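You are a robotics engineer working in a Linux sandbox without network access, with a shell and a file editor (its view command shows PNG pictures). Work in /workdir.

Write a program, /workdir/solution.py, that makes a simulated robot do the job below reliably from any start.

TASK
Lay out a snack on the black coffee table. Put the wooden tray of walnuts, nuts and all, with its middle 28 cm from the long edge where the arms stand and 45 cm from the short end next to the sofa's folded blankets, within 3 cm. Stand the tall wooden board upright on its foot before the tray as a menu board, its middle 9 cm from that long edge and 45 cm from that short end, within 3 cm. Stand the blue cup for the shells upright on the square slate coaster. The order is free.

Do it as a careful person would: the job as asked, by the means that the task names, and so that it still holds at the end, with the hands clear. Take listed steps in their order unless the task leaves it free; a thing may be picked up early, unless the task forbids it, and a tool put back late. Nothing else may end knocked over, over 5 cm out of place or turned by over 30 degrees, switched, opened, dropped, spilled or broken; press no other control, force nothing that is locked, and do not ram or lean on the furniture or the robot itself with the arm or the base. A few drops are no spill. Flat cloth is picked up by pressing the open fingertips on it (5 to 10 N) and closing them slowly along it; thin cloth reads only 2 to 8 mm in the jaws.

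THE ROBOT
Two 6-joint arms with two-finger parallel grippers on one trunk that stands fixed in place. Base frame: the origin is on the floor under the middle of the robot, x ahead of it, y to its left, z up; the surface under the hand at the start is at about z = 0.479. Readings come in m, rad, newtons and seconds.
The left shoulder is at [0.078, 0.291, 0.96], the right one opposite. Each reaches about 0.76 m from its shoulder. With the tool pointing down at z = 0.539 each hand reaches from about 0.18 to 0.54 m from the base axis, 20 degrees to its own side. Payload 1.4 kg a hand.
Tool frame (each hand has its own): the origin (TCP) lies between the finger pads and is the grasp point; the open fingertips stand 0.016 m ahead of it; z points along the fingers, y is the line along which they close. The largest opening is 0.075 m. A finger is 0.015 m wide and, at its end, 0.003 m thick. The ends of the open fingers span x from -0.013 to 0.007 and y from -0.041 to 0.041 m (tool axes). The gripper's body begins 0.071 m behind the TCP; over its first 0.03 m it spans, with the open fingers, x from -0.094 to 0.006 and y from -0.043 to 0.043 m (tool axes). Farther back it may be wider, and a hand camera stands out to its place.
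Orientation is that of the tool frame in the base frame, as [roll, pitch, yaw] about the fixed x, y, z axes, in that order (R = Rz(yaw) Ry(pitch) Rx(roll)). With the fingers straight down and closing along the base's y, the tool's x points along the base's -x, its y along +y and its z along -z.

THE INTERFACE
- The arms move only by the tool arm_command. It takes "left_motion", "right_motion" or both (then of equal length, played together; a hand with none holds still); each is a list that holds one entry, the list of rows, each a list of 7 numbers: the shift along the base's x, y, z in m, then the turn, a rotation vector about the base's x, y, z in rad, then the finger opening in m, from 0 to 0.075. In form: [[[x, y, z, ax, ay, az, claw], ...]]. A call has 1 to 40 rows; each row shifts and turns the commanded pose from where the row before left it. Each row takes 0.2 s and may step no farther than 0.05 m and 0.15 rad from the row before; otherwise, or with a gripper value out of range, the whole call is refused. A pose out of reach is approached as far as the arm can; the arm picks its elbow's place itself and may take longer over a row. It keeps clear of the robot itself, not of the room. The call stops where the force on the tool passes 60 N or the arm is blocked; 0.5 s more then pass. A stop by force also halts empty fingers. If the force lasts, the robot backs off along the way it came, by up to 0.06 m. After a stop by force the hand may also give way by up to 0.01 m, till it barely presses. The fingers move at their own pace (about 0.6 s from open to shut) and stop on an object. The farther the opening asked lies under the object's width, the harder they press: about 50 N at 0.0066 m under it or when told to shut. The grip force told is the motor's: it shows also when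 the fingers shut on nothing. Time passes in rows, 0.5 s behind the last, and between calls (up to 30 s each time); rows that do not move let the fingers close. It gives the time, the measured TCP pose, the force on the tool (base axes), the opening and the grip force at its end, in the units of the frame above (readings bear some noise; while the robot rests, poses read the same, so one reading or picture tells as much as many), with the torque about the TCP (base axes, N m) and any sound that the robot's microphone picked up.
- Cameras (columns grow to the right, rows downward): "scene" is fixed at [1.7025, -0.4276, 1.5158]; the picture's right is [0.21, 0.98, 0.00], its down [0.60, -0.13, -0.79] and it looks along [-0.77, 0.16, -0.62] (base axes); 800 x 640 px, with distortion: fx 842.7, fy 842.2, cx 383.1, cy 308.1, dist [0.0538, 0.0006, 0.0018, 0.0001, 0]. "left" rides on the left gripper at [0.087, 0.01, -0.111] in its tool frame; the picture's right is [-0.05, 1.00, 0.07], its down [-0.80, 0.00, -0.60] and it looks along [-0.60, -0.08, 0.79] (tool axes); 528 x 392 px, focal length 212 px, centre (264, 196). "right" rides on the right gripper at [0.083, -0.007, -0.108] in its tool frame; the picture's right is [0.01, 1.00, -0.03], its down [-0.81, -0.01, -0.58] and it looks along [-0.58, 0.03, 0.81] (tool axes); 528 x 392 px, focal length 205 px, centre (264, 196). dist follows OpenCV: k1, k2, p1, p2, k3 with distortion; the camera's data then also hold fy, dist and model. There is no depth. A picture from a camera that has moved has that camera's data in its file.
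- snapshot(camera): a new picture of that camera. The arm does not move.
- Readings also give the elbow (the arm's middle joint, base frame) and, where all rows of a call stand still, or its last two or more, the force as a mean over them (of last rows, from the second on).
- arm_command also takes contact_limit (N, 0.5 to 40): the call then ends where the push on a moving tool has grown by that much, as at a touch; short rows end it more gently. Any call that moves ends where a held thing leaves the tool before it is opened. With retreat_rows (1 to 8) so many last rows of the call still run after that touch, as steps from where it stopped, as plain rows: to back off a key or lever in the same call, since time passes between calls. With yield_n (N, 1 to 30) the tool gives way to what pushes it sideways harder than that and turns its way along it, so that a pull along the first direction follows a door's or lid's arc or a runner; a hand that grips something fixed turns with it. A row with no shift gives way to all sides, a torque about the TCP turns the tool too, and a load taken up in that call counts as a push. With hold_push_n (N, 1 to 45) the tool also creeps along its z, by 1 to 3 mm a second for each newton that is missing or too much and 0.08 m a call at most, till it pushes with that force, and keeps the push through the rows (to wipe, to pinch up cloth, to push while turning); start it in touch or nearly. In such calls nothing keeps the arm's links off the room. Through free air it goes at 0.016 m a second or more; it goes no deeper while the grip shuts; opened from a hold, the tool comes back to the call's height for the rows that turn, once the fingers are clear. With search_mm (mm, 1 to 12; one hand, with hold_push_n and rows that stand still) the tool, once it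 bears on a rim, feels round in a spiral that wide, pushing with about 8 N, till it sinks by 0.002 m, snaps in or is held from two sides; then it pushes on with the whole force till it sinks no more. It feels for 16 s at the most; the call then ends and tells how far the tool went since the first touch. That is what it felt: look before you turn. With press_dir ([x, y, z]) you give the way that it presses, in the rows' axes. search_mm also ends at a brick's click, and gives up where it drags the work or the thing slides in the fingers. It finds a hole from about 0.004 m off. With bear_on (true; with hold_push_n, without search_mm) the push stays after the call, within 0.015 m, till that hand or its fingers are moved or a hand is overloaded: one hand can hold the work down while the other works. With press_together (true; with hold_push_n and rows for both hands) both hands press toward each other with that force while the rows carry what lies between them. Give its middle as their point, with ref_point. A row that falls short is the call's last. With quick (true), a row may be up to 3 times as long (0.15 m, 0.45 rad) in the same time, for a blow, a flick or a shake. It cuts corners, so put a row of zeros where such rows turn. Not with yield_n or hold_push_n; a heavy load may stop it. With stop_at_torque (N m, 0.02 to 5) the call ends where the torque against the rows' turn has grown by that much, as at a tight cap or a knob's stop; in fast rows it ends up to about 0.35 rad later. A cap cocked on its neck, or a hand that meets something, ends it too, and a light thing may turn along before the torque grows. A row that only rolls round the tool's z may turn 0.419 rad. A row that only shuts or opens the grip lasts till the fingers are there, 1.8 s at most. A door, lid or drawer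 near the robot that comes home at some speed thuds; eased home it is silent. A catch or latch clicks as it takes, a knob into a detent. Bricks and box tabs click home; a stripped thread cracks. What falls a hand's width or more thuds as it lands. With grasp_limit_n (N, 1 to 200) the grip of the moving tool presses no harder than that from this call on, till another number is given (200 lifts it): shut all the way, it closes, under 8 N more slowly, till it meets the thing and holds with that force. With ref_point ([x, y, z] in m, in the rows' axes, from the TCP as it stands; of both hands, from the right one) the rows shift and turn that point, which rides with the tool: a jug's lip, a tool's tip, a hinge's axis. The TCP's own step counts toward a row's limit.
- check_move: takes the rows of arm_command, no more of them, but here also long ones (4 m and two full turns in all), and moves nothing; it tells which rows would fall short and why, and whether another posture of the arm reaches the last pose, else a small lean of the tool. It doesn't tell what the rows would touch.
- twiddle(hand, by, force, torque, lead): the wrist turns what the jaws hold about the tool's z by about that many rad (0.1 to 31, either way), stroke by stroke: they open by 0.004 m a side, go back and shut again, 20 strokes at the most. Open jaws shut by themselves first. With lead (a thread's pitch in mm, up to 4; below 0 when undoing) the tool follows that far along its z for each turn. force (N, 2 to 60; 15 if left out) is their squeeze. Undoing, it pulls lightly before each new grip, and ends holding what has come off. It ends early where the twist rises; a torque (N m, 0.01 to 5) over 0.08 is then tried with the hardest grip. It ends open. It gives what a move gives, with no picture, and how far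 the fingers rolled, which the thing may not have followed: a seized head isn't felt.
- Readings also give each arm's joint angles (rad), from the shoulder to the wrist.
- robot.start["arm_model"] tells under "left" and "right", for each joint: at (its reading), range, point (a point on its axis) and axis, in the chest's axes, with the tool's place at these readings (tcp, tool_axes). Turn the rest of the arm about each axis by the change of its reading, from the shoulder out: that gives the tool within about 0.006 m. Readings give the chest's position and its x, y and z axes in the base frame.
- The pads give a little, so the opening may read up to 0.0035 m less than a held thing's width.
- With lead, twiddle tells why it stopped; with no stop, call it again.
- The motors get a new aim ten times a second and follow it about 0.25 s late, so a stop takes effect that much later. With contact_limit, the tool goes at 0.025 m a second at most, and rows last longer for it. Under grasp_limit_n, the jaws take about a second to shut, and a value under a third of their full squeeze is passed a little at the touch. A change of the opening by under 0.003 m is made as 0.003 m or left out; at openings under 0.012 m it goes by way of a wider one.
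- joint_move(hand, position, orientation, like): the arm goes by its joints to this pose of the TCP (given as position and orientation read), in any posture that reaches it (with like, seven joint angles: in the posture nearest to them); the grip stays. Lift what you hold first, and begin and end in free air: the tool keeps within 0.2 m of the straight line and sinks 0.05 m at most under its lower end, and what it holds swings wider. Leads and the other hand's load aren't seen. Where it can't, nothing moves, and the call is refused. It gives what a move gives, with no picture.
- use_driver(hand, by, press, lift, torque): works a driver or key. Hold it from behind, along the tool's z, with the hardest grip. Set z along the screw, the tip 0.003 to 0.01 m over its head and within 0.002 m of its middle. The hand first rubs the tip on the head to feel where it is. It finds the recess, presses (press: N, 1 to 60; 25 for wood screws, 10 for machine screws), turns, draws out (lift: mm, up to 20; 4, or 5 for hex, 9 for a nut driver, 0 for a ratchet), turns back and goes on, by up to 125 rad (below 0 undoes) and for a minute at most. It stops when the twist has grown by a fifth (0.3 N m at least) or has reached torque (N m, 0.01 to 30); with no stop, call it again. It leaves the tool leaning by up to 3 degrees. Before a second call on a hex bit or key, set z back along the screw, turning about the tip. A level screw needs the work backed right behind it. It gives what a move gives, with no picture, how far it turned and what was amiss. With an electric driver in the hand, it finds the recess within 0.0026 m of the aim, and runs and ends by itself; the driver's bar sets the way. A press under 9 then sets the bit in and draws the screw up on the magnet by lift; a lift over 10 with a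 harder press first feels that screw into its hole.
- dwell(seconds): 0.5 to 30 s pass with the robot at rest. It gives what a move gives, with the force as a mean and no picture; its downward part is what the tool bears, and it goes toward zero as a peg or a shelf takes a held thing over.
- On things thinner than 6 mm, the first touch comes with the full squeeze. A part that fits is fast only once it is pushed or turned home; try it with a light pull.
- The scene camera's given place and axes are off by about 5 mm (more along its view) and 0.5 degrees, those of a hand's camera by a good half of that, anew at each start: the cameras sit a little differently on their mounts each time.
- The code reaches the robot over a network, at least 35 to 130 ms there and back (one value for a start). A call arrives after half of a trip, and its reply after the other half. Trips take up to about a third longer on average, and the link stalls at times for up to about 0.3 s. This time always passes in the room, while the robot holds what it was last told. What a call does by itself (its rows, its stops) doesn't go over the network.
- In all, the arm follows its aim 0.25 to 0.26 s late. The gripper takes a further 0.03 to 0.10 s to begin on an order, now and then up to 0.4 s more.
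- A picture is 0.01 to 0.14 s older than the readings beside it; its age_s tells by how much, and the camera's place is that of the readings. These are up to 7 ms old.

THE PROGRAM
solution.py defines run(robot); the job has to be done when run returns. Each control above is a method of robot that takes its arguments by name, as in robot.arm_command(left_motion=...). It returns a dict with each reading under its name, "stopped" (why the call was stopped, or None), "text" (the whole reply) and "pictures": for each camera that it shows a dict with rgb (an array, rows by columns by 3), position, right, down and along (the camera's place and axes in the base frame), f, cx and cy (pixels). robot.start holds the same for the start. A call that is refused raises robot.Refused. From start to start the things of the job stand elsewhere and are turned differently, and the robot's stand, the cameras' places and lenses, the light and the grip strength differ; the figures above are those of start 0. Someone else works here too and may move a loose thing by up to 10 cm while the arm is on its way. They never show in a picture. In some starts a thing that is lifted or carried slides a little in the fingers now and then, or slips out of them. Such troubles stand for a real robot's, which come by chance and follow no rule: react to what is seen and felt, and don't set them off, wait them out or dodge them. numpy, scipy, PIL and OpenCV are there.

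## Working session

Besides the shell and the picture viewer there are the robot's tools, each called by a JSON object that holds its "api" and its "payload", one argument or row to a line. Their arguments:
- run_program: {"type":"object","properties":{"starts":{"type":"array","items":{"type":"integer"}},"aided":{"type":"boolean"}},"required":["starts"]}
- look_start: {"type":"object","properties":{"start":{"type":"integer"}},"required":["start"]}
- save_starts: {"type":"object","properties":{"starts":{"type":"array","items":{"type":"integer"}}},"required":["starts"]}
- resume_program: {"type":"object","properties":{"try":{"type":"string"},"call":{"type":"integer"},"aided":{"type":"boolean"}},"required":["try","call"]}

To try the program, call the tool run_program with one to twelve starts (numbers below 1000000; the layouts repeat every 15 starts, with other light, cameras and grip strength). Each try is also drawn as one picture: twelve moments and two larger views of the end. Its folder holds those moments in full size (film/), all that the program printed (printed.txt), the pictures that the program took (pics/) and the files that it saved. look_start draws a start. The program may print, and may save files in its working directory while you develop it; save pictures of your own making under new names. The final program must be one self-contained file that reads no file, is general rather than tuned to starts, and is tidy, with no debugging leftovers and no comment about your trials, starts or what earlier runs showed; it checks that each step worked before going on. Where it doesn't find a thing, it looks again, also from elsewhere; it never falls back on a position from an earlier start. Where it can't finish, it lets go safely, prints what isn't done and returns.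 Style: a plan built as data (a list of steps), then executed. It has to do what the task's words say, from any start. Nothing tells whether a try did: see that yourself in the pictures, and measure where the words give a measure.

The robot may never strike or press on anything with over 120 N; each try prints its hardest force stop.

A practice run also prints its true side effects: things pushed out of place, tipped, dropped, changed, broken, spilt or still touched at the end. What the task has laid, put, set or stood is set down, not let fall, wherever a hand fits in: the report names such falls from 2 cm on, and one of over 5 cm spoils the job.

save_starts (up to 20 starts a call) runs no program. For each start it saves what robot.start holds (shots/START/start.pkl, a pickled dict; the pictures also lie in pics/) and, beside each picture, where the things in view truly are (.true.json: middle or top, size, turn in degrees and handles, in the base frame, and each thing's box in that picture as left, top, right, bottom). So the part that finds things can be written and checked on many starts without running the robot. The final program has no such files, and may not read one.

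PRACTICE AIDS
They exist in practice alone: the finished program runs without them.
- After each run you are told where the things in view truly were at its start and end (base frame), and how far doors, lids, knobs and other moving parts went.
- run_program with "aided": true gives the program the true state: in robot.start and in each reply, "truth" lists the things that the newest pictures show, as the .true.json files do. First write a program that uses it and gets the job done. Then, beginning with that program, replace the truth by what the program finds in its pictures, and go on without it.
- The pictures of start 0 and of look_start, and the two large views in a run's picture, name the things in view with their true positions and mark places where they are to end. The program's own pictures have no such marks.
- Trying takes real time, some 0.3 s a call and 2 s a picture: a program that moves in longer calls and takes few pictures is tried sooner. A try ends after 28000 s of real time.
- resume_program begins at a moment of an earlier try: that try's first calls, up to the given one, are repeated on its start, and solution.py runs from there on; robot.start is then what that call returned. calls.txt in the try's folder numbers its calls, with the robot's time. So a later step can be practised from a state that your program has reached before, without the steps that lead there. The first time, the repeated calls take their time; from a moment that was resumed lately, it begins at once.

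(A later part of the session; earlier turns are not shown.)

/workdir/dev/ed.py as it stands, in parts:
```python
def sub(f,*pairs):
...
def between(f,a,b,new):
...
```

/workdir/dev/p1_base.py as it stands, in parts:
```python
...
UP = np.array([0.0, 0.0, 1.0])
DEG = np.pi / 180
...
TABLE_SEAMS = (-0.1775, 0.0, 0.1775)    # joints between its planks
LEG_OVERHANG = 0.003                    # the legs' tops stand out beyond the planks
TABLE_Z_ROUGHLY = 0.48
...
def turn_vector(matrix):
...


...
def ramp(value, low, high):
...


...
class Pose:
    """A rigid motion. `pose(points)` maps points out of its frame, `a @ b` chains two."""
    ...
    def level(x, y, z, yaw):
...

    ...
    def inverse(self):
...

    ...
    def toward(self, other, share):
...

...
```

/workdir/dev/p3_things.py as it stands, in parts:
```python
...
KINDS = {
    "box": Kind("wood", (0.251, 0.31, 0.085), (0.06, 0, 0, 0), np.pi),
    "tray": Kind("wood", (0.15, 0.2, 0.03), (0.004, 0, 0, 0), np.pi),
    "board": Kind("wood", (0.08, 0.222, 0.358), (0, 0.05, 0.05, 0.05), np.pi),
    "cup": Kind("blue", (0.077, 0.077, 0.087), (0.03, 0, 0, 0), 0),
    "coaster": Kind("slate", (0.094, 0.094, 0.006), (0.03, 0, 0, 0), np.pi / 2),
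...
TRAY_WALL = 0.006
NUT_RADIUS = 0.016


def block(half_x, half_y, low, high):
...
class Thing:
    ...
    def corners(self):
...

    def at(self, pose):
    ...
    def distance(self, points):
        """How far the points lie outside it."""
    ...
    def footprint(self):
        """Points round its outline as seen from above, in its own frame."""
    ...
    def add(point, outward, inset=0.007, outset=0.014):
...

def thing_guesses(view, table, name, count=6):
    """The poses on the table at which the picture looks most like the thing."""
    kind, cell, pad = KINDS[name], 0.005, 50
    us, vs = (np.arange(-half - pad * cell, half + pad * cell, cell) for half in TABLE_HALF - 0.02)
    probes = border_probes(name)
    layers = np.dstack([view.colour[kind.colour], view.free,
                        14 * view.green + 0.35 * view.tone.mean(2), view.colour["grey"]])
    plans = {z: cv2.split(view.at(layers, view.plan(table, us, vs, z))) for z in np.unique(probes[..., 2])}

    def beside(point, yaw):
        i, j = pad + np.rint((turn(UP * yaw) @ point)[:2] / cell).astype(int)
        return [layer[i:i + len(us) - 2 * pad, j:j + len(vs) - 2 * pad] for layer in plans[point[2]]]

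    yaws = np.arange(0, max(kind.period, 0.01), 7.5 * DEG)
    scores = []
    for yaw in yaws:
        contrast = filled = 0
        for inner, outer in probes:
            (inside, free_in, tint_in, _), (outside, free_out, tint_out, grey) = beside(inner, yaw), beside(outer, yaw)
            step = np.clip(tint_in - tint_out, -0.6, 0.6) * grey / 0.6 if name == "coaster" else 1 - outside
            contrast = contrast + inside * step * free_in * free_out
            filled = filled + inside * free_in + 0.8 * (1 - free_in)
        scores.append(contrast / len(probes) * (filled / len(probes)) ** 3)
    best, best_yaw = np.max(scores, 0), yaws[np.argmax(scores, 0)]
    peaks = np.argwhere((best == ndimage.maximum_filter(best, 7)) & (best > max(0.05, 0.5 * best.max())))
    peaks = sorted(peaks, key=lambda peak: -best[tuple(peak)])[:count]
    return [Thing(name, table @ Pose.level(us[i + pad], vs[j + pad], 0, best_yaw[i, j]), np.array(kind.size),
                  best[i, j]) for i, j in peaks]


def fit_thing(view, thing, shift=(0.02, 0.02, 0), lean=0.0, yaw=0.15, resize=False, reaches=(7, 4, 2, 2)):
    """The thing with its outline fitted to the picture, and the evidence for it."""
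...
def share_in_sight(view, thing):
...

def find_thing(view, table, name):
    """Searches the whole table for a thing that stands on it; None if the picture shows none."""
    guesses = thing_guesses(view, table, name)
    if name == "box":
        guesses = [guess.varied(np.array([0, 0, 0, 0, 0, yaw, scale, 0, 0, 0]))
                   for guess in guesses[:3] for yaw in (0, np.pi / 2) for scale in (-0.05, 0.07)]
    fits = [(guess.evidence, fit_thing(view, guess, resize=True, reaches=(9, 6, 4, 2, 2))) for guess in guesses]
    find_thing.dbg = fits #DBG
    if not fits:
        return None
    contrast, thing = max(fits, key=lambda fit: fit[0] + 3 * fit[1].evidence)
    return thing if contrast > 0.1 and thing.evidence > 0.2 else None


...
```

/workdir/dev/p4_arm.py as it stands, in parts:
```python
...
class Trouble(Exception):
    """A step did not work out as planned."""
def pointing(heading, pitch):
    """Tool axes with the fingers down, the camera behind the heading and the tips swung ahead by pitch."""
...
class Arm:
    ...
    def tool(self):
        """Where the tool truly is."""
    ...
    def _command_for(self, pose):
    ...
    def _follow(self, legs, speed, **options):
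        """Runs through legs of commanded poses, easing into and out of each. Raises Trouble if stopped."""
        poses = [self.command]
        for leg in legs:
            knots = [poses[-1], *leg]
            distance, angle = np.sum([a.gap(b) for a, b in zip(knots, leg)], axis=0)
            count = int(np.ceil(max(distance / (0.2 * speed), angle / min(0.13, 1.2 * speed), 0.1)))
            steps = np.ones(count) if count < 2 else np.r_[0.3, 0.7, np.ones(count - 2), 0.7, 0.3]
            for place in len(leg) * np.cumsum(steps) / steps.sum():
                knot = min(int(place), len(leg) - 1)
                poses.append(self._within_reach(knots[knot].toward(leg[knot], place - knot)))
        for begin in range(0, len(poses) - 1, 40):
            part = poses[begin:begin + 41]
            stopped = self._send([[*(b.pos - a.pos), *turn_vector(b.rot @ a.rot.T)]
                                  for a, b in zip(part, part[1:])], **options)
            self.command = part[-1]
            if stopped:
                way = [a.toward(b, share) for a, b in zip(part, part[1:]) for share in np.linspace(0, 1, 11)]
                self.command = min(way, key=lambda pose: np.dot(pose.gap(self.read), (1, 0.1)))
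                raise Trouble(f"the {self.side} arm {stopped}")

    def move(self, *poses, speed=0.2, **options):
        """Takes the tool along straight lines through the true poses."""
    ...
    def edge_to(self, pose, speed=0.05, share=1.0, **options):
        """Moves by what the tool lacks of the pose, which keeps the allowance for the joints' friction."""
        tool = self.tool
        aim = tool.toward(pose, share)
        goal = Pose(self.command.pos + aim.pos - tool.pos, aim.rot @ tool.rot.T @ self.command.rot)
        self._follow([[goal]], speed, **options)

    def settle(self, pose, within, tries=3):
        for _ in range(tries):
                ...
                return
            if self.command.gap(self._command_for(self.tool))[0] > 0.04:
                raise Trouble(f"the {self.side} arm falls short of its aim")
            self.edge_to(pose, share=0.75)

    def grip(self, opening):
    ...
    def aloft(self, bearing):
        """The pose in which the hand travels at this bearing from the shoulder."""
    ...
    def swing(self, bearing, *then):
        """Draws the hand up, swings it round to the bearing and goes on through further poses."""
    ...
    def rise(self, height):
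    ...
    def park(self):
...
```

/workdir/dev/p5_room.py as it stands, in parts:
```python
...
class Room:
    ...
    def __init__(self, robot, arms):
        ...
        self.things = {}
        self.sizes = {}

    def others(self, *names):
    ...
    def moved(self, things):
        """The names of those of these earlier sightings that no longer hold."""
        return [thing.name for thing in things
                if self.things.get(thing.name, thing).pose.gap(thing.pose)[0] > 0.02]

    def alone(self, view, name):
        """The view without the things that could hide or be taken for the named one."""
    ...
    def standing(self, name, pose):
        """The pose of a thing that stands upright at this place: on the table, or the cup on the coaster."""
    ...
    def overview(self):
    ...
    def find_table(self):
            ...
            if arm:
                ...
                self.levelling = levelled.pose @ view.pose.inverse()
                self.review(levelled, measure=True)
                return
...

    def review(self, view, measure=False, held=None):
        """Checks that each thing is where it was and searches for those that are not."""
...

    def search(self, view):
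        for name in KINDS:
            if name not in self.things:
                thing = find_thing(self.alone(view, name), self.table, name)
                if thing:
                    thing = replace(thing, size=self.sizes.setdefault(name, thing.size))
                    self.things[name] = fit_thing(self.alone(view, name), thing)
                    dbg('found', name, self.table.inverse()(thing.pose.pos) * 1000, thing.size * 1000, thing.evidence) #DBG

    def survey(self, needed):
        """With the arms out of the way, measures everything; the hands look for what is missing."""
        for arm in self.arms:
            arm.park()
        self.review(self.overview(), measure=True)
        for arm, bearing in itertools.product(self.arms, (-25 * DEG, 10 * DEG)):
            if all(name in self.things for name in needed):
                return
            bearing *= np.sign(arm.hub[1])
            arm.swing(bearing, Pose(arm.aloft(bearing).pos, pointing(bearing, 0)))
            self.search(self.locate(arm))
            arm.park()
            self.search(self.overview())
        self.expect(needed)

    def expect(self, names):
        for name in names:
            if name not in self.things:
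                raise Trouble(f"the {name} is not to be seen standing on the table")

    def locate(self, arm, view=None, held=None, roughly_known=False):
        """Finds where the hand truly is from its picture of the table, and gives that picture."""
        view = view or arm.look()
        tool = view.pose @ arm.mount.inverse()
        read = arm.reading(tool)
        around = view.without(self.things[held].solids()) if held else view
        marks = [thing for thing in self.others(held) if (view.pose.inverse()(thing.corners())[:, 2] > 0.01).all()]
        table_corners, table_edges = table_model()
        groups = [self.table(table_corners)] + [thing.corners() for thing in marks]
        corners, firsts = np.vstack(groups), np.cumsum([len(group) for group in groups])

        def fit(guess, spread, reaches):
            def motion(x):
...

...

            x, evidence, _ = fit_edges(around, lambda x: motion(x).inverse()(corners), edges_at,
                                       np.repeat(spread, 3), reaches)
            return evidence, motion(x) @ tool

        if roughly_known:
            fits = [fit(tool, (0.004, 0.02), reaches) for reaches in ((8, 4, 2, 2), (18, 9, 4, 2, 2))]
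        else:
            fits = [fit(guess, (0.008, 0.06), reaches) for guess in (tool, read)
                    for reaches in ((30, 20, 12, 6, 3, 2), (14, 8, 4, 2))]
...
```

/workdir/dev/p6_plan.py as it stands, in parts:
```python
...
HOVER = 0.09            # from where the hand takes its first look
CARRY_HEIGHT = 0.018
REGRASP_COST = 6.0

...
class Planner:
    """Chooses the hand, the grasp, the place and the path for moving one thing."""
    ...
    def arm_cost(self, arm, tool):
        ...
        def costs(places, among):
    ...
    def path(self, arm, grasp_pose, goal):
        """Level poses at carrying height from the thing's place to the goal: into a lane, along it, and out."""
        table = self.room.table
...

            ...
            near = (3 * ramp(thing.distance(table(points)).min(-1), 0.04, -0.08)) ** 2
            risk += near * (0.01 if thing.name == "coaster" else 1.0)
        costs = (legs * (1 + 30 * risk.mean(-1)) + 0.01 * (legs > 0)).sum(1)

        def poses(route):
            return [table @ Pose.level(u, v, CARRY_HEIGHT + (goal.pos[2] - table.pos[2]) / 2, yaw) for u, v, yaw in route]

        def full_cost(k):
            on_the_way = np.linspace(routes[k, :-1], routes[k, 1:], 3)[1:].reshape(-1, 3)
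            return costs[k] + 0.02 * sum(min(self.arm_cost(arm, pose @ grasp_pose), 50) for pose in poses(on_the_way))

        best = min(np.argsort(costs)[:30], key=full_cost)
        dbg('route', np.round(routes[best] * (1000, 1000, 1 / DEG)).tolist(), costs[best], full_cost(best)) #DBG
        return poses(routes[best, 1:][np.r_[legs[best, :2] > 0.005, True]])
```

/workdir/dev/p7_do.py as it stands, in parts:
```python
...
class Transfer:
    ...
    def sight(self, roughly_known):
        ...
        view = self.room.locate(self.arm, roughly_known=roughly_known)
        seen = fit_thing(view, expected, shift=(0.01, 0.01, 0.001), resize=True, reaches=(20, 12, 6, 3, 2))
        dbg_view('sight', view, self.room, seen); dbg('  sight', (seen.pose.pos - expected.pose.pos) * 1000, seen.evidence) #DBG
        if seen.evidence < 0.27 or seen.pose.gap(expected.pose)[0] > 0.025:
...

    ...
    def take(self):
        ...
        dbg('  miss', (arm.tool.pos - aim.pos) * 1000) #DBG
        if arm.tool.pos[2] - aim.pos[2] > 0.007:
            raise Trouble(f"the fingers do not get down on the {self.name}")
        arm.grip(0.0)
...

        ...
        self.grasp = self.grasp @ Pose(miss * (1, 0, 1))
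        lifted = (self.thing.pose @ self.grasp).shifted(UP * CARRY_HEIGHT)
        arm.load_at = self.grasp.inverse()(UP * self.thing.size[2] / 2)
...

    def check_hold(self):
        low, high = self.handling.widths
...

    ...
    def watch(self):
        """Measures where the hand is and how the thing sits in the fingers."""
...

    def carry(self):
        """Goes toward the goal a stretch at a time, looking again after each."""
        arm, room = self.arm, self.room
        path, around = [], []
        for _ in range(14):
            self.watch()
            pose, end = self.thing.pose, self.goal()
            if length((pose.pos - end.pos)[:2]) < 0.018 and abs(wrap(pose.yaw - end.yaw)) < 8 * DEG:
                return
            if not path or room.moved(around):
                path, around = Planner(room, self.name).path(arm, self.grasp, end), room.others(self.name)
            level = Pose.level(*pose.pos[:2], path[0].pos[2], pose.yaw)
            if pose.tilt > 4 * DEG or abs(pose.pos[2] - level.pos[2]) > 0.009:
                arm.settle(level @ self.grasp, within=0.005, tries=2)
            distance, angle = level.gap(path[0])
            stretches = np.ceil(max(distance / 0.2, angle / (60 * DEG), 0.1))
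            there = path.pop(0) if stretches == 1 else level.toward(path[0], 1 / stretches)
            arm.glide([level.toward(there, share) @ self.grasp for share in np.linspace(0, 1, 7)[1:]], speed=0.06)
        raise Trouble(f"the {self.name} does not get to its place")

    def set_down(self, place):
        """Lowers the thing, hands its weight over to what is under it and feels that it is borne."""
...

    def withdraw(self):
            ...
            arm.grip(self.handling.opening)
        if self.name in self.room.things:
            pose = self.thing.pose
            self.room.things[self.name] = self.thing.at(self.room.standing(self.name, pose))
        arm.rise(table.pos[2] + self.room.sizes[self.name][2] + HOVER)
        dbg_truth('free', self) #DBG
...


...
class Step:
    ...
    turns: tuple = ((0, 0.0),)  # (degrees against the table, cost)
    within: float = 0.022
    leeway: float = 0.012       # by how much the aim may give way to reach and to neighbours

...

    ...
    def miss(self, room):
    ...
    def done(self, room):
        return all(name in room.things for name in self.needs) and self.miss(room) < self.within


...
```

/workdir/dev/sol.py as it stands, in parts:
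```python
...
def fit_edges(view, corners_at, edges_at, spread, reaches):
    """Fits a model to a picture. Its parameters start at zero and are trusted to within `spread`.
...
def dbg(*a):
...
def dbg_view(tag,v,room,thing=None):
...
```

```bash
cd /workdir; cp -r dev dev_bak2; cd dev; cat > /tmp/e1.py <<'E'
from ed import *
sub('p1_base.py','LEG_OVERHANG = 0.003 ','LEG_OVERHANG = 0.005 ')

# ---- things: search near an earlier sighting
sub('p3_things.py',
'''NUT_RADIUS = 0.016
''','''NUT_RADIUS = 0.016
STRAY = 0.18        # how far from where it was last seen a thing is searched for
''',
'''def thing_guesses(view, table, name, count=6):
    """The poses on the table at which the picture looks most like the thing."""''',
'''def thing_guesses(view, table, name, near, count=6):
    """The poses on the table, near a place if one is given, at which the picture looks most like the thing."""''',
'''    peaks = np.argwhere((best == ndimage''',
'''    if near is not None:
        u, v, _ = table.inverse()(near)
        best *= np.hypot(us[pad:-pad, None] - u, vs[pad:-pad] - v) < STRAY
    peaks = np.argwhere((best == ndimage''',
'''def find_thing(view, table, name):
    """Searches the whole table for a thing that stands on it; None if the picture shows none."""
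    guesses = thing_guesses(view, table, name)''',
'''def find_thing(view, table, name, near=None):
    """Searches the table for a thing that stands on it; None if the picture shows none."""
    guesses = thing_guesses(view, table, name, near)''')

# ---- room
sub('p5_room.py',
'''        self.sizes = {}
''','''        self.missing = set(KINDS)       # not seen yet, or not where they were last seen
''',
'''        return [thing.name for thing in things
                if self.things.get(thing.name, thing).pose.gap(thing.pose)[0] > 0.02]''',
'''        return [thing.name for thing in things if self.things[thing.name].pose.gap(thing.pose)[0] > 0.02]''',
'''self.review(levelled, measure=True)''','''self.search(levelled)''')
between('p5_room.py','    def review(self','    def locate(self','''    def search(self, view):
        """Looks all over the table for the things that have not been seen yet."""
        for name in KINDS:
            thing = name not in self.things and find_thing(self.alone(view, name), self.table, name)
            if thing:
                self.things[name] = thing
                self.missing.remove(name)
                dbg('found', name, self.table.inverse()(thing.pose.pos) * 1000, thing.size * 1000, thing.evidence) #DBG

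    def review(self, view, measure=False, held=None):
        """Checks that each thing is where it was, and searches round there for those that are not."""
        for thing in self.others(held):
            name, own = thing.name, self.alone(view, thing.name)
            in_sight = share_in_sight(own, thing)
            if in_sight < 0.3 and name not in self.missing:
                continue
            seen = fit_thing(own, thing.at(self.standing(name, thing.pose)))
            found = seen.evidence < 0.7 * thing.evidence and find_thing(own, self.table, name, thing.pose.pos)
            if seen.evidence < 0.7 * thing.evidence: dbg('doubt', name, in_sight, seen.evidence, thing.evidence, found and (self.table.inverse()(found.pose.pos) * 1000, found.evidence)) #DBG
            if found and found.evidence > seen.evidence + 0.08:
                seen = fit_thing(own, thing.at(found.pose))
            if seen.evidence > min(0.33, 0.7 * thing.evidence):
                self.missing.discard(name)
                if measure or seen.pose.gap(thing.pose)[0] > 0.008:
                    self.things[name] = thing.at(seen.pose)
            elif in_sight > 0.7:
                self.missing.add(name)
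                dbg('lost', name) #DBG
        dbg_view('review', view, self) #DBG

    def survey(self, needed):
        """With the arms out of the way, measures everything; the hands look for what is missing."""
        def examine(view):
            self.review(view, measure=True)
            self.search(view)

        for arm in self.arms:
            arm.park()
        examine(self.overview())
        for arm, bearing in itertools.product(self.arms, (-25 * DEG, 10 * DEG)):
            if self.missing.isdisjoint(needed):
                return
            bearing *= np.sign(arm.hub[1])
            arm.swing(bearing, Pose(arm.aloft(bearing).pos, pointing(bearing, 0)))
            from_hand = self.locate(arm)
            arm.park()
            examine(self.overview())
            if not self.missing.isdisjoint(needed):
                examine(from_hand)
        self.expect(needed)

    def expect(self, names):
        for name in self.missing.intersection(names):
            raise Trouble(f"the {name} is not to be seen standing on the table")

''')
sub('p5_room.py',
'''        marks = [thing for thing in self.others(held) if (view.pose.inverse()(thing.corners())[:, 2] > 0.01).all()]''',
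'''        marks = [thing for thing in self.others(held, *self.missing)
                 if (view.pose.inverse()(thing.corners())[:, 2] > 0.01).all()]''',
'''        def fit(guess, spread, reaches):''','''        def fit(guess, shift, angle, reaches):''',
'''            x, evidence, _ = fit_edges(around, lambda x: motion(x).inverse()(corners), edges_at,
                                       np.repeat(spread, 3), reaches)''',
'''            spread = [shift, shift, 0 if held else shift, angle, angle, angle]  # a load hides the clues to height
            x, evidence, _ = fit_edges(around, lambda x: motion(x).inverse()(corners), edges_at, spread, reaches)''',
'fit(tool, (0.004, 0.02), reaches)','fit(tool, 0.004, 0.02, reaches)',
'fit(guess, (0.008, 0.06), reaches)','fit(guess, 0.008, 0.06, reaches)')

# ---- arm
sub('p4_arm.py',
'''                self.command = min(way, key=lambda pose: np.dot(pose.gap(self.read), (1, 0.1)))
''','''                reached = min(way, key=lambda pose: np.dot(pose.gap(self.read), (1, 0.1)))
                self.command = self.read if "the measured one" in stopped else reached
''',
'''        tool = self.tool
        aim = tool.toward(pose, share)
        goal = Pose(self.command.pos + aim.pos - tool.pos, aim.rot @ tool.rot.T @ self.command.rot)
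''','''        here, aim = map(self._command_for, (self.tool, self.tool.toward(pose, share)))
        goal = Pose(self.command.pos + aim.pos - here.pos, aim.rot @ here.rot.T @ self.command.rot)
''')

# ---- planner
sub('p6_plan.py','near * (0.01 if thing.name == "coaster" else 1.0)','near * (0.03 if thing.name == "coaster" else 1.0)',
'''        """Level poses at carrying height from the thing's place to the goal: into a lane, along it, and out."""''',
'''        """Level poses a short step apart from the thing's place to the goal: into a lane, along it, and out."""''')
between('p6_plan.py','        def poses(route):',None,'''        def poses(route):
            return [self.carried(table @ Pose.level(u, v, 0, yaw)) for u, v, yaw in route]

        def full_cost(k):
            on_the_way = np.linspace(routes[k, :-1], routes[k, 1:], 3)[1:].reshape(-1, 3)
            return costs[k] + 0.02 * sum(min(self.arm_cost(arm, pose @ grasp_pose), 50) for pose in poses(on_the_way))

        best = min(np.argsort(costs)[:30], key=full_cost)
        dbg('route', np.round(routes[best] * (1000, 1000, 1 / DEG)).tolist(), costs[best], full_cost(best)) #DBG
        counts = np.ceil((legs[best] - 0.008) / CARRY_STEP).astype(int)
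        return poses(np.vstack([np.linspace(a, b, count + 1)[1:]
                                for a, b, count in zip(routes[best], routes[best, 1:], counts)]))

    def carried(self, place):
        """The pose in which the thing is carried over this place: low, and a little higher near the coaster."""
        height = self.room.table.pos[2] + CARRY_HEIGHT
        for thing in self.obstacles:
            if thing.name == "coaster":
                gap = thing.distance(place(self.thing.footprint())).min()
                height += thing.size[2] * ramp(gap, 2 * CARRY_STEP, CARRY_STEP)
        return Pose.level(*place.pos[:2], height, place.yaw)


''')
sub('p6_plan.py','CARRY_HEIGHT = 0.018\n','CARRY_HEIGHT = 0.017    # so low that a thing that slips out comes to no harm\nCARRY_STEP = 0.042\n')

# ---- transfer
sub('p7_do.py',
'''        seen = fit_thing(view, expected, shift=(0.01, 0.01, 0.001), resize=True, reaches=(20, 12, 6, 3, 2))''',
'''        seen = fit_thing(view, expected, shift=(0.01, 0.01, 0.0015), lean=self.handling.wobble / 5,
                         resize=True, reaches=(20, 12, 6, 3, 2))''',
"(seen.pose.pos - expected.pose.pos) * 1000, seen.evidence) #DBG","(seen.pose.pos - expected.pose.pos) * 1000, seen.pose.tilt / DEG, seen.evidence) #DBG",
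'''        if arm.tool.pos[2] - aim.pos[2] > 0.007:
''','''        if arm.tool.pos[2] - aim.pos[2] > 0.006 or arm.tool.gap(aim)[0] > 0.011:
''')
between('p7_do.py','        lifted = (self.thing.pose @ self.grasp).shifted','    def check_hold','''        lifted = Planner(self.room, self.name).carried(self.thing.pose) @ self.grasp
        arm.load, arm.load_at = self.handling.weight, self.grasp.inverse()(UP * self.thing.size[2] / 2)
        arm.move(lifted, speed=0.04)
        dbg('  lift', (arm.tool.pos - lifted.pos) * 1000, turn_vector(arm.tool.rot @ lifted.rot.T) / DEG) #DBG
        arm.settle(lifted, within=0.004)
        dbg('  lift', (arm.tool.pos - lifted.pos) * 1000, turn_vector(arm.tool.rot @ lifted.rot.T) / DEG) #DBG

''')
between('p7_do.py','    def carry(self):','    def set_down','''    def carry(self):
        """Goes toward the goal in short steps, each of which makes up for the last, and looks again after a few."""
        arm, room, first_hold = self.arm, self.room, self.grasp
        path, around = None, []
        for _ in range(20):
            self.watch()
            if path is None or room.moved(around):
                path, around = Planner(room, self.name).path(arm, self.grasp, self.goal()), room.others(self.name)
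            if not path:
                return
            if self.grasp.pos[2] > self.thing.size[2] + 0.005 or self.grasp.gap(first_hold)[1] > 10 * DEG:
                raise Trouble(f"the {self.name} has slid in the fingers")
            for pose in path[:3]:
                arm.edge_to(pose @ self.grasp, speed=0.06)
                dbg('  step', (arm.tool.pos - (pose @ self.grasp).pos) * 1000, arm.tool.gap(pose @ self.grasp)[1] / DEG) #DBG
                arm.check_lag()
            del path[:3]
        raise Trouble(f"the {self.name} does not get to its place")

''')
sub('p4_arm.py',
'''            if self.command.gap(self._command_for(self.tool))[0] > 0.04:
                raise Trouble(f"the {self.side} arm falls short of its aim")
            self.edge_to(pose, share=0.75)
''','''            self.check_lag()
            self.edge_to(pose, share=0.75)

    def check_lag(self):
        if self.command.gap(self._command_for(self.tool))[0] > 0.045:
            raise Trouble(f"the {self.side} arm falls short of its aim")
''')
sub('p7_do.py',
'''        if self.name in self.room.things:
            pose = self.thing.pose
            self.room.things[self.name] = self.thing.at(self.room.standing(self.name, pose))
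        arm.rise(table.pos[2] + self.room.sizes[self.name][2] + HOVER)''',
'''        self.room.things[self.name] = self.thing.at(self.room.standing(self.name, self.thing.pose))
        arm.rise(table.pos[2] + self.thing.size[2] + HOVER)''',
'''        return all(name in room.things for name in self.needs) and self.miss(room) < self.within''',
'''        return room.missing.isdisjoint(self.needs) and self.miss(room) < self.within''',
'within: float = 0.022','within: float = 0.02','leeway: float = 0.012       #','leeway: float = 0.01        #')
E
python3 /tmp/e1.py 2>&1 || PYTHONPATH=. python3 /tmp/e1.py; sh build.sh dbg; python3 t_plan.py 2>&1 | cut -c1-170
```

```text
Traceback (most recent call last):
  File "/tmp/e1.py", line 1, in <module>
    from ed import *
ModuleNotFoundError: No module named 'ed'
0    tray right [-80. 155.] stop=0 g=[-72.  -3.] pitch 32 lee [45, 13] cost [3.2] t5.2 [0.34, 0.39]
1    tray right [-80. 155.] stop=0 g=[-72.  -3.] pitch 26 lee [49, 30] cost [1.5] t5.5 [0.3, 0.3]
2    tray right [-87. 148.] stop=0 g=[-72.  -3.] pitch 32 lee [32, 10] cost [5.0] t4.7 [0.4, 0.43]
3    tray right [-80. 155.] stop=0 g=[-72.  -3.] pitch 32 lee [50, 26] cost [2.2] t4.9 [0.3, 0.31]
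4    tray right [-80. 155.] stop=0 g=[-72.  -3.] pitch 26 lee [50, 39] cost [1.2] t5.0 [0.3, 0.3]
5    tray right [-87. 148.] stop=0 g=[-72.  -3.] pitch 32 lee [44, 12] cost [4.3] t6.9 [0.34, 0.36]
6    tray right [-80. 155.] stop=0 g=[-72.  -3.] pitch 26 lee [48, 34] cost [1.4] t6.0 [0.41, 0.42]
7    tray right [-80. 155.] stop=0 g=[-72.  -3.] pitch 26 lee [57, 30] cost [2.0] t6.2 [0.32, 0.33]
8    tray right [-200.  143.] stop=1 g=[-72.  -3.] pitch 26 lee [-9, 35] cost [inf, 13.2] t4.7 [0.58, 0.7]
   tray left [-80. 155.] stop=0 g=[-72.   3.] pitch 12 lee [62, 45] cost [0.3] t4.5 [0.15, 0.15]
9    tray right [-80. 155.] stop=0 g=[-72.  -3.] pitch 26 lee [49, 39] cost [1.2] t5.9 [0.33, 0.33]
10    tray right [-200.  143.] stop=1 g=[-72.  -3.] pitch 26 lee [34, 40] cost [8.0, 7.9] t5.8 [0.46, 0.47]
   tray left [-80. 155.] stop=0 g=[-72.   3.] pitch 12 lee [59, 45] cost [0.4] t5.1 [0.15, 0.15]
11    tray right [-87. 148.] stop=0 g=[-72.  -3.] pitch 32 lee [44, 2] cost [5.6] t6.0 [0.35, 0.4]
12    tray right [-200.  143.] stop=1 g=[-72.  -3.] pitch 32 lee [6, 32] cost [inf, 16.6] t3.7 [0.55, 0.57]
   tray left [-90. 155.] stop=0 g=[-72.   3.] pitch 32 lee [53, 0] cost [6.1, 12.5] t4.4 [0.13, 0.18]
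13    tray right [-90. 155.] stop=0 g=[-72.  -3.] pitch 32 lee [51, 33] cost [3.0] t3.9 [0.48, 0.49]
14    tray right [-200.  143.] stop=1 g=[-72.  -3.] pitch 26 lee [2, 39] cost [19.0, 12.9] t3.9 [0.55, 0.55]
   tray left [-90. 155.] stop=0 g=[-72.   3.] pitch 26 lee [62, 26] cost [2.6] t3.6 [0.17, 0.18]
```

{"api": "run_program", "payload": {
  "starts": [12,2,3,4,6,7],
  "aided": true
}}

```text
start 12: the program ran to its end; ended at 284 s after 207 calls; force stops 0; side effects: coaster was pushed out of place; picture: runs/012_start12/film.png
truly, at the start (base frame, m): nut tray middle [0.61, -0.184, 0.492], turned -95.0 degrees; coffee table top top [0.668, -0.093, 0.477], turned -95.0 degrees; bread board on its foot middle [0.57, 0.362, 0.661], turned -5.0 degrees; stoneware cup middle [0.333, -0.245, 0.52], turned -16.0 degrees; slate coaster middle [0.469, -0.135, 0.48], turned -87.0 degrees; walnut middle [0.564, -0.202, 0.499], turned -15.0 degrees; walnut middle [0.568, -0.158, 0.499], turned -55.0 degrees; walnut middle [0.561, -0.246, 0.499], turned 25.0 degrees; walnut middle [0.572, -0.114, 0.499], turned -95.0 degrees; walnut middle [0.609, -0.206, 0.499], turned 145.0 degrees; walnut middle [0.611, -0.162, 0.499], turned 105.0 degrees; walnut middle [0.604, -0.249, 0.499], turned -175.0 degrees; walnut middle [0.616, -0.118, 0.499], turned 65.0 degrees; walnut middle [0.652, -0.209, 0.499], turned -55.0 degrees; walnut middle [0.655, -0.166, 0.499], turned -95.0 degrees; walnut middle [0.648, -0.253, 0.499], turned -15.0 degrees
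truly, at the end (base frame, m): nut tray middle [0.591, 0.06, 0.492], turned -95.0 degrees; coffee table top top [0.668, -0.093, 0.477], turned -95.0 degrees; bread board on its foot middle [0.411, 0.081, 0.661], turned -95.0 degrees; stoneware cup middle [0.512, -0.097, 0.526], turned -24.0 degrees; slate coaster middle [0.511, -0.102, 0.48], turned -78.0 degrees
truly, parts that move: keepsake box hasp turns from 0 (shut) to 100 (open) degrees: -0 at the start, -0 to -0 on the way, -0 at the end
cup: the cup has slid in the fingers; looking again
tray: done, 9 mm from its mark
cup: done, 6 mm from its mark
board: done, 6 mm from its mark

start 2: the program ran to its end; ended at 260 s after 175 calls; force stops 0; side effects: none; picture: runs/012_start2/film.png
truly, at the start (base frame, m): nut tray middle [0.552, -0.24, 0.496], turned -94.0 degrees; coffee table top top [0.608, -0.148, 0.481], turned -94.0 degrees; bread board on its foot middle [0.462, 0.278, 0.661], turned -4.0 degrees; stoneware cup middle [0.314, -0.293, 0.524], turned -147.0 degrees; slate coaster middle [0.383, -0.158, 0.484], turned 65.0 degrees; picture book middle [0.38, -0.542, 0.486], turned -83.0 degrees
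truly, at the end (base frame, m): nut tray middle [0.535, 0.005, 0.496], turned -94.0 degrees; coffee table top top [0.608, -0.148, 0.481], turned -94.0 degrees; bread board on its foot middle [0.339, 0.014, 0.661], turned -93.0 degrees; stoneware cup middle [0.39, -0.153, 0.529], turned -140.0 degrees; slate coaster middle [0.383, -0.158, 0.484], turned 65.0 degrees
truly, parts that move: keepsake box hasp turns from 0 (shut) to 100 (open) degrees: -0 at the start, -0 to -0 on the way, -0 at the end
cup: the cup is not under the hand; looking again
tray: done, 5 mm from its mark
cup: done, 13 mm from its mark
board: done, 14 mm from its mark

start 3: the program ran to its end; ended at 195 s after 145 calls; force stops 0; side effects: none; picture: runs/012_start3/film.png
truly, at the start (base frame, m): nut tray middle [0.551, -0.244, 0.503], turned -94.0 degrees; coffee table top top [0.608, -0.152, 0.488], turned -94.0 degrees; bread board on its foot middle [0.539, 0.315, 0.66], turned -4.0 degrees; stoneware cup middle [0.375, -0.387, 0.53], turned 173.0 degrees; slate coaster middle [0.293, -0.218, 0.49], turned -75.0 degrees; walnut middle [0.509, -0.218, 0.509], turned -54.0 degrees; walnut middle [0.513, -0.174, 0.51], turned -94.0 degrees; walnut middle [0.506, -0.262, 0.509], turned -14.0 degrees; walnut middle [0.503, -0.306, 0.509], turned 26.0 degrees; walnut middle [0.553, -0.222, 0.509], turned 106.0 degrees; walnut middle [0.556, -0.177, 0.51], turned 66.0 degrees; walnut middle [0.551, -0.266, 0.509], turned 146.0 degrees; walnut middle [0.546, -0.309, 0.509], turned -174.0 degrees
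truly, at the end (base frame, m): nut tray middle [0.544, 0.005, 0.503], turned -94.0 degrees; coffee table top top [0.608, -0.152, 0.488], turned -94.0 degrees; bread board on its foot middle [0.347, 0.018, 0.66], turned -94.0 degrees; stoneware cup middle [0.295, -0.216, 0.536], turned 164.0 degrees; slate coaster middle [0.293, -0.218, 0.49], turned -75.0 degrees
truly, parts that move: keepsake box hasp turns from 0 (shut) to 100 (open) degrees: -0 at the start, -0 to -0 on the way, -0 at the end
tray: done, 5 mm from its mark
cup: done, 5 mm from its mark
board: done, 7 mm from its mark

start 4: the program ran to its end; ended at 184 s after 134 calls; force stops 0; side effects: none; picture: runs/012_start4/film.png
truly, at the start (base frame, m): nut tray middle [0.564, -0.304, 0.496], turned -96.0 degrees; coffee table top top [0.624, -0.215, 0.481], turned -96.0 degrees; bread board on its foot middle [0.536, 0.162, 0.66], turned -6.0 degrees; stoneware cup middle [0.311, -0.349, 0.523], turned -79.0 degrees; slate coaster middle [0.369, -0.241, 0.484], turned 91.0 degrees; walnut middle [0.513, -0.365, 0.503], turned 24.0 degrees; walnut middle [0.517, -0.321, 0.503], turned -16.0 degrees; walnut middle [0.556, -0.369, 0.502], turned -176.0 degrees; walnut middle [0.522, -0.277, 0.502], turned -56.0 degrees; walnut middle [0.562, -0.326, 0.503], turned 144.0 degrees; key fob middle [0.692, -0.357, 0.565], turned -96.0 degrees; walnut middle [0.566, -0.282, 0.503], turned 104.0 degrees; walnut middle [0.527, -0.233, 0.503], turned -96.0 degrees; walnut middle [0.6, -0.375, 0.503], turned -16.0 degrees; walnut middle [0.605, -0.331, 0.503], turned -56.0 degrees; walnut middle [0.571, -0.238, 0.503], turned 64.0 degrees
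truly, at the end (base frame, m): nut tray middle [0.568, -0.052, 0.496], turned -96.0 degrees; coffee table top top [0.624, -0.215, 0.481], turned -96.0 degrees; bread board on its foot middle [0.376, -0.036, 0.66], turned -96.0 degrees; stoneware cup middle [0.378, -0.239, 0.528], turned -78.0 degrees; slate coaster middle [0.37, -0.24, 0.484], turned 91.0 degrees
truly, parts that move: keepsake box hasp turns from 0 (shut) to 100 (open) degrees: -0 at the start, -0 to -0 on the way, -0 at the end
tray: done, 5 mm from its mark
cup: done, 13 mm from its mark
board: done, 2 mm from its mark

start 6: the program ran to its end; ended at 193 s after 138 calls; force stops 0; side effects: none; picture: runs/012_start6/film.png
truly, at the start (base frame, m): nut tray middle [0.534, -0.221, 0.501], turned -89.0 degrees; coffee table top top [0.583, -0.125, 0.486], turned -89.0 degrees; bread board on its foot middle [0.392, 0.365, 0.658], turned 1.0 degrees; stoneware cup middle [0.285, -0.358, 0.529], turned -87.0 degrees; slate coaster middle [0.334, -0.202, 0.489], turned 60.0 degrees; walnut middle [0.49, -0.199, 0.507], turned -49.0 degrees; walnut middle [0.491, -0.243, 0.508], turned -9.0 degrees; walnut middle [0.49, -0.155, 0.508], turned -89.0 degrees; walnut middle [0.492, -0.288, 0.508], turned 31.0 degrees; watch middle [0.633, -0.155, 0.579], turned -94.0 degrees; walnut middle [0.534, -0.199, 0.508], turned 111.0 degrees; walnut middle [0.536, -0.243, 0.508], turned 151.0 degrees; walnut middle [0.534, -0.155, 0.508], turned 71.0 degrees; key fob middle [0.643, -0.309, 0.579], turned -94.0 degrees; walnut middle [0.535, -0.287, 0.508], turned -169.0 degrees; keepsake box hasp middle [0.621, -0.146, 0.549], turned to -0.0 degrees (shut 0.0, open 100.0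)
truly, at the end (base frame, m): nut tray middle [0.502, 0.024, 0.501], turned -89.0 degrees; coffee table top top [0.583, -0.125, 0.486], turned -89.0 degrees; bread board on its foot middle [0.315, 0.03, 0.658], turned -90.0 degrees; stoneware cup middle [0.339, -0.203, 0.535], turned -74.0 degrees; slate coaster middle [0.336, -0.202, 0.489], turned 60.0 degrees
truly, parts that move: keepsake box hasp turns from 0 (shut) to 100 (open) degrees: -0 at the start, -0 to -0 on the way, -0 at the end
tray: done, 2 mm from its mark
cup: done, 11 mm from its mark
board: done, 13 mm from its mark

start 7: the program ran to its end; ended at 214 s after 155 calls; force stops 0; side effects: none; picture: runs/012_start7/film.png
truly, at the start (base frame, m): nut tray middle [0.519, -0.189, 0.499], turned -92.0 degrees; coffee table top top [0.571, -0.095, 0.484], turned -92.0 degrees; bread board on its foot middle [0.508, 0.241, 0.674], turned -2.0 degrees; stoneware cup middle [0.369, -0.32, 0.529], turned 29.0 degrees; slate coaster middle [0.31, -0.158, 0.487], turned -5.0 degrees; walnut middle [0.474, -0.209, 0.506], turned -12.0 degrees; walnut middle [0.475, -0.165, 0.505], turned -52.0 degrees; walnut middle [0.473, -0.254, 0.506], turned 28.0 degrees; walnut middle [0.477, -0.121, 0.506], turned -92.0 degrees; walnut middle [0.519, -0.167, 0.506], turned 108.0 degrees; walnut middle [0.519, -0.211, 0.506], turned 148.0 degrees; walnut middle [0.516, -0.254, 0.506], turned -172.0 degrees; walnut middle [0.521, -0.122, 0.506], turned 68.0 degrees; walnut middle [0.562, -0.212, 0.506], turned -52.0 degrees; walnut middle [0.563, -0.168, 0.506], turned -92.0 degrees; key fob middle [0.647, -0.235, 0.571], turned -92.0 degrees
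truly, at the end (base frame, m): nut tray middle [0.498, 0.06, 0.499], turned -91.0 degrees; coffee table top top [0.571, -0.095, 0.484], turned -92.0 degrees; bread board on its foot middle [0.307, 0.063, 0.674], turned -91.0 degrees; stoneware cup middle [0.314, -0.155, 0.534], turned 29.0 degrees; slate coaster middle [0.31, -0.158, 0.487], turned -5.0 degrees
truly, parts that move: keepsake box hasp turns from 0 (shut) to 100 (open) degrees: -0 at the start, -0 to -0 on the way, -0 at the end; keepsake box lid turns from 0 (shut) to 105 (open) degrees: -0 at the start, -0 to -0 on the way, -0 at the end
cup: the cup is not under the hand; looking again
tray: done, 2 mm from its mark
cup: done, 6 mm from its mark
board: done, 2 mm from its mark
```

```bash
cd /workdir; grep -v "^  base" runs/012_start12/dbg.txt | cut -c1-170 | head -52; sed -n 5,32p runs/012_start12/moves.txt | cut -c1-150
```

```text
found box [184.4  20.3   0. ] [252.4 311.8  85.5] 0.478
found tray [-50.9 -90.1   0. ] [149.9 199.9  30. ] 0.675
found board [-135.2  454.9    0. ] [ 79.6 214.8 365.2] 0.641
found cup [-321.4 -176.2    0. ] [76.4 76.4 86.4] 0.512
found coaster [-196.6  -54.     0. ] [92.8 92.8  5.9] 0.663
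  loc [-10.9   0.3   9.2] [-1.1 -4.7 -0.2] [37.4 42.2 37.4 42.2]
  loc [-9.9  0.5 -4.4] [ 1.6 -1.1 -0.3] [34.8 34.7 34.8 34.7]
STEP tray miss 247 V[3]
direct inf right 0
stopover 18.6
 plan tray right [-200.   142.7    0. ] True [-72.  -3.  26.] 32 [-6, 29]
  loc [ -9.7 -11.8   5.9] [-1.5 -4.  -0.2] [41.  41.  41.  41.2] V[4]
  sight [-0.4 -4.2  0.1] 0.209 0.772 V[6]
  nuts 9 0.004 19
  loc [ -8.5 -17.4   3.9] [-1.3 -3.8 -0.4] [31.5 31.3]
  sight [-0.3 -1.5  0. ] 0.331 0.572 V[8]
  miss [4.7 1.6 3.3]
  * shut t 37.9 w 5.6 est [-47.  -93.4  19.8] tilt 1.0 TRUE [-43.9 -95.2  15. ] tilt 0 low 0
  lift [-3.4 -0.9 -3.8] [ 0.5  1.2 -0.4]
  lift [-1.4 -0.2 -0.3] [-0.1  0.8 -0.5]
  loc [ -8.4 -20.9   3.9] [-1.  -4.  -0.3] [46.7 46.6] V[9]
  held [-0.   1.3  2.1] [-0.5 -0.6  0.1] 0.539 V[11]
  * watch t 41.6 w 5.6 est [-52.3 -98.5  39. ] tilt 0.3 TRUE [-52.7 -97.   37. ] tilt 2 low 18
route [[-52.0, -99.0, -0.0], [-140.0, 1.0, -0.0], [-140.0, 1.0, -0.0], [-200.0, 143.0, -0.0]] 0.568 0.588
  step [ 0.3 -1.4 -0. ] 0.486
  step [ 0.1 -0.1 -0.4] 0.517
  step [ 0.8 -0.1  0.8] 0.307
  loc [-12.8  -8.9   3.9] [ 0.5 -3.8 -1.2] [33.3 40.4] V[12]
  held [ 0.1  0.1 -0.7] [-0.3 -0.4  0.1] 0.627 V[14]
  * watch t 48.1 w 5.6 est [-144.7   12.6   37.7] tilt 1.2 TRUE [-141.8    2.7   43. ] tilt 1 low 27
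  step [-2.7 -2.  -0.4] 0.225
  step [ 9.6  6.  11.6] 1.3
  step [0.3 0.5 0.4] 0.15
  loc [-12.3  -9.6   3.9] [ 0.3 -3.2 -1. ] [40.1 40.8] V[15]
  held [ 0.1  0.3 -0.1] [ 0.1 -0.  -0.1] 0.672 V[17]
  * watch t 53.9 w 5.6 est [-184.3  107.6   37.4] tilt 0.6 TRUE [-182.5  100.5   45. ] tilt 1 low 28
  step [-0.3  0.4  1. ] 0.61
  loc [-13.4  -9.7   3.9] [ 0.1 -3.2 -1. ] [45.4 45.3] V[18]
  held [-0.3 -0.7  1.1] [0.  0.8 0. ] 0.665 V[20]
  * watch t 56.3 w 5.6 est [-201.4  142.9   39.6] tilt 0.9 TRUE [-199.6  136.1   45. ] tilt 1 low 28
  * low t 58.5 w 5.6 est [-199.5  142.6   22.9] tilt 0.2 TRUE [-197.5  135.3   29. ] tilt 0 low 13
  feel [-1.3 -2.8 -6. ] 1.2 [-5.5, -4.9, 4.5]
  * set t 64.2 w 5.6 est [-200.8  138.6    8.7] tilt 0.7 TRUE [-199.4  134.1   15. ] tilt 0 low 0
  * free t 68.3 w 20.6 est [-200.9  138.5   15. ] tilt 0.0 TRUE [-199.4  134.1   15. ] tilt 0 low 0
STEP tray miss 120 V[21]
direct 6 left 1
 plan tray left [-90. 155.   0.] False [-72.   3.  26.] 32 [54, 0]
  loc [-7.  -0.4 -1.7] [ 2.  -0.4 -0.3] [42. 42. 42. 42.] V[22]
  sight [-0.2  1.3  0.4] 0.301 0.743 V[24]
  nuts 8 0.01 21.5
  loc [-6.1 -4.  -0.7] [ 1.9 -0.  -0.3] [38.3 38.2]
  sight [ 0.6  4.2 -0. ] 0.334 0.704 V[26]
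28.6 right n31 read-cmd [ 3.8 -0.1  4.6] [-0.4 -0.5 -0.4] lee 27 F [-7.8, -0.1, 4.1] w 21.3 | 
31.5 right n6 read-cmd [ 3.6 -1.3  5.2] [-0.3 -0.4 -0.1] lee 16 F [-2.2, 0.5, 2.8] w 21.3 | 
33.2 right n4 read-cmd [ 4.1 -2.2  5.8] [-0.1 -0.1  0.1] lee 15 F [-4.4, -1.3, 4.1] w 21.3 | 
35.3 right n5 read-cmd [ 9.1 -0.9  9.7] [ 0.2 -0.7  0.2] lee 5 F [2.4, -0.2, -0.6] w 21.3 | 
36.1 right n1 read-cmd [13.7  0.7 13. ] [ 0.6 -1.7 -0.2] lee 4 F [-6.8, -1.0, 7.4] w 21.3 | 
37.9 right n4 read-cmd [13.1  1.5 13.7] [ 0.7 -1.2 -0.2] lee 4 F [-3.2, -0.3, 5.3] w 5.6 | 
40.8 right n11 read-cmd [-27.9  -6.  -24. ] [-0.5  4.9 -0.4] lee 11 F [3.2, 0.7, -7.5] w 5.6 | 
41.6 right n1 read-cmd [-28.7  -6.1 -23.6] [-0.7  5.5 -0.7] lee 13 F [4.7, 0.0, -7.4] w 5.6 | 
44.5 right n6 read-cmd [-28.   -9.3 -22.2] [-1.3  5.2 -0.4] lee 33 F [5.8, 1.2, -8.8] w 5.6 | 
46.3 right n6 read-cmd [-27.1 -11.3 -21.6] [-1.4  5.1 -0.9] lee 50 F [4.9, 1.1, -8.7] w 5.6 | 
48.1 right n6 read-cmd [-25.4 -13.4 -20.3] [-1.7  5.1 -0.6] lee 56 F [3.8, 0.9, -7.8] w 5.6 | 
50.3 right n5 read-cmd [-27.8 -16.6 -21.1] [-2.   5.2 -0.8] lee 55 F [-3.2, -2.9, -1.8] w 5.6 | 
52.0 right n6 read-cmd [-17.9 -12.6 -10.9] [-1.8  4.  -0.5] lee 51 F [-7.5, -5.6, 3.7] w 5.6 | 
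53.9 right n6 read-cmd [-16.8 -13.8 -10.5] [-2.1  3.8 -0.6] lee 45 F [-7.2, -6.9, 4.6] w 5.6 | 
56.3 right n6 read-cmd [-16.5 -15.3 -11.2] [-1.9  3.9 -0.2] lee 37 F [-4.1, -4.3, 1.4] w 5.6 | 
58.5 right n5 read-cmd [-16.6 -15.5 -11.5] [-2.1  3.9 -0.5] lee 30 F [-4.5, -4.3, 1.0] w 5.6 | 
60.0 right n4 read-cmd [-15.8 -15.9 -11.8] [-2.3  3.9 -0.7] lee 27 F [-8.0, -6.7, 6.0] w 5.6 | 
62.0 right n7 read-cmd [-2.9 -4.1 -1.8] [-0.7  0.8 -0.3] lee 28 F [-6.3, -5.1, 3.9] w 5.6 | 
63.4 right n4 read-cmd [-1.3 -2.8  1. ] [-0.6  0.6 -0.4] lee 26 F [-5.5, -4.9, 4.5] w 5.6 | 
64.2 right n1 read-cmd [ 0.3 -0.6  2.4] [-0.5  0.6 -0.4] lee 28 F [2.8, 2.6, -0.5] w 5.6 | 
65.9 right n4 read-cmd [0.1 0.6 2. ] [ 0.2  0.2 -0.2] lee 28 F [0.2, 0.2, 0.1] w 20.6 | 
68.3 right n9 read-cmd [-1.8 -2.3 -6.4] [-0.2  0.2  0.1] lee 67 F [4.8, 2.3, -3.6] w 20.6 | 
75.8 right n34 read-cmd [0.6 1.8 0.9] [ 0.  -0.1  0.1] lee 60 F [-3.2, 5.8, -2.1] w 20.6 | 
86.0 left n33 read-cmd [ 2.  -1.5  4.2] [-0.1 -0.4  0.2] lee 86 F [-3.8, 1.3, 3.1] w 21.0 | 
89.0 left n7 read-cmd [ 0.5 -0.4  3. ] [ 0.5 -0.1  0.3] lee 68 F [-1.7, 0.2, 3.3] w 21.0 | 
90.7 left n4 read-cmd [ 2.8 -1.3  4.5] [ 0.2 -0.4  0. ] lee 64 F [-0.4, -0.2, 1.3] w 21.0 | 
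91.5 left n1 read-cmd [ 4.7 -1.6  4.8] [ 0.  -0.7 -0.1] lee 64 F [-0.4, 1.0, 3.1] w 21.0 | 
92.3 left n1 read-cmd [ 5.8 -1.5  5.7] [-0.2 -0.9 -0.3] lee 64 F [1.4, -0.7, 1.3] w 21.0 | 
```

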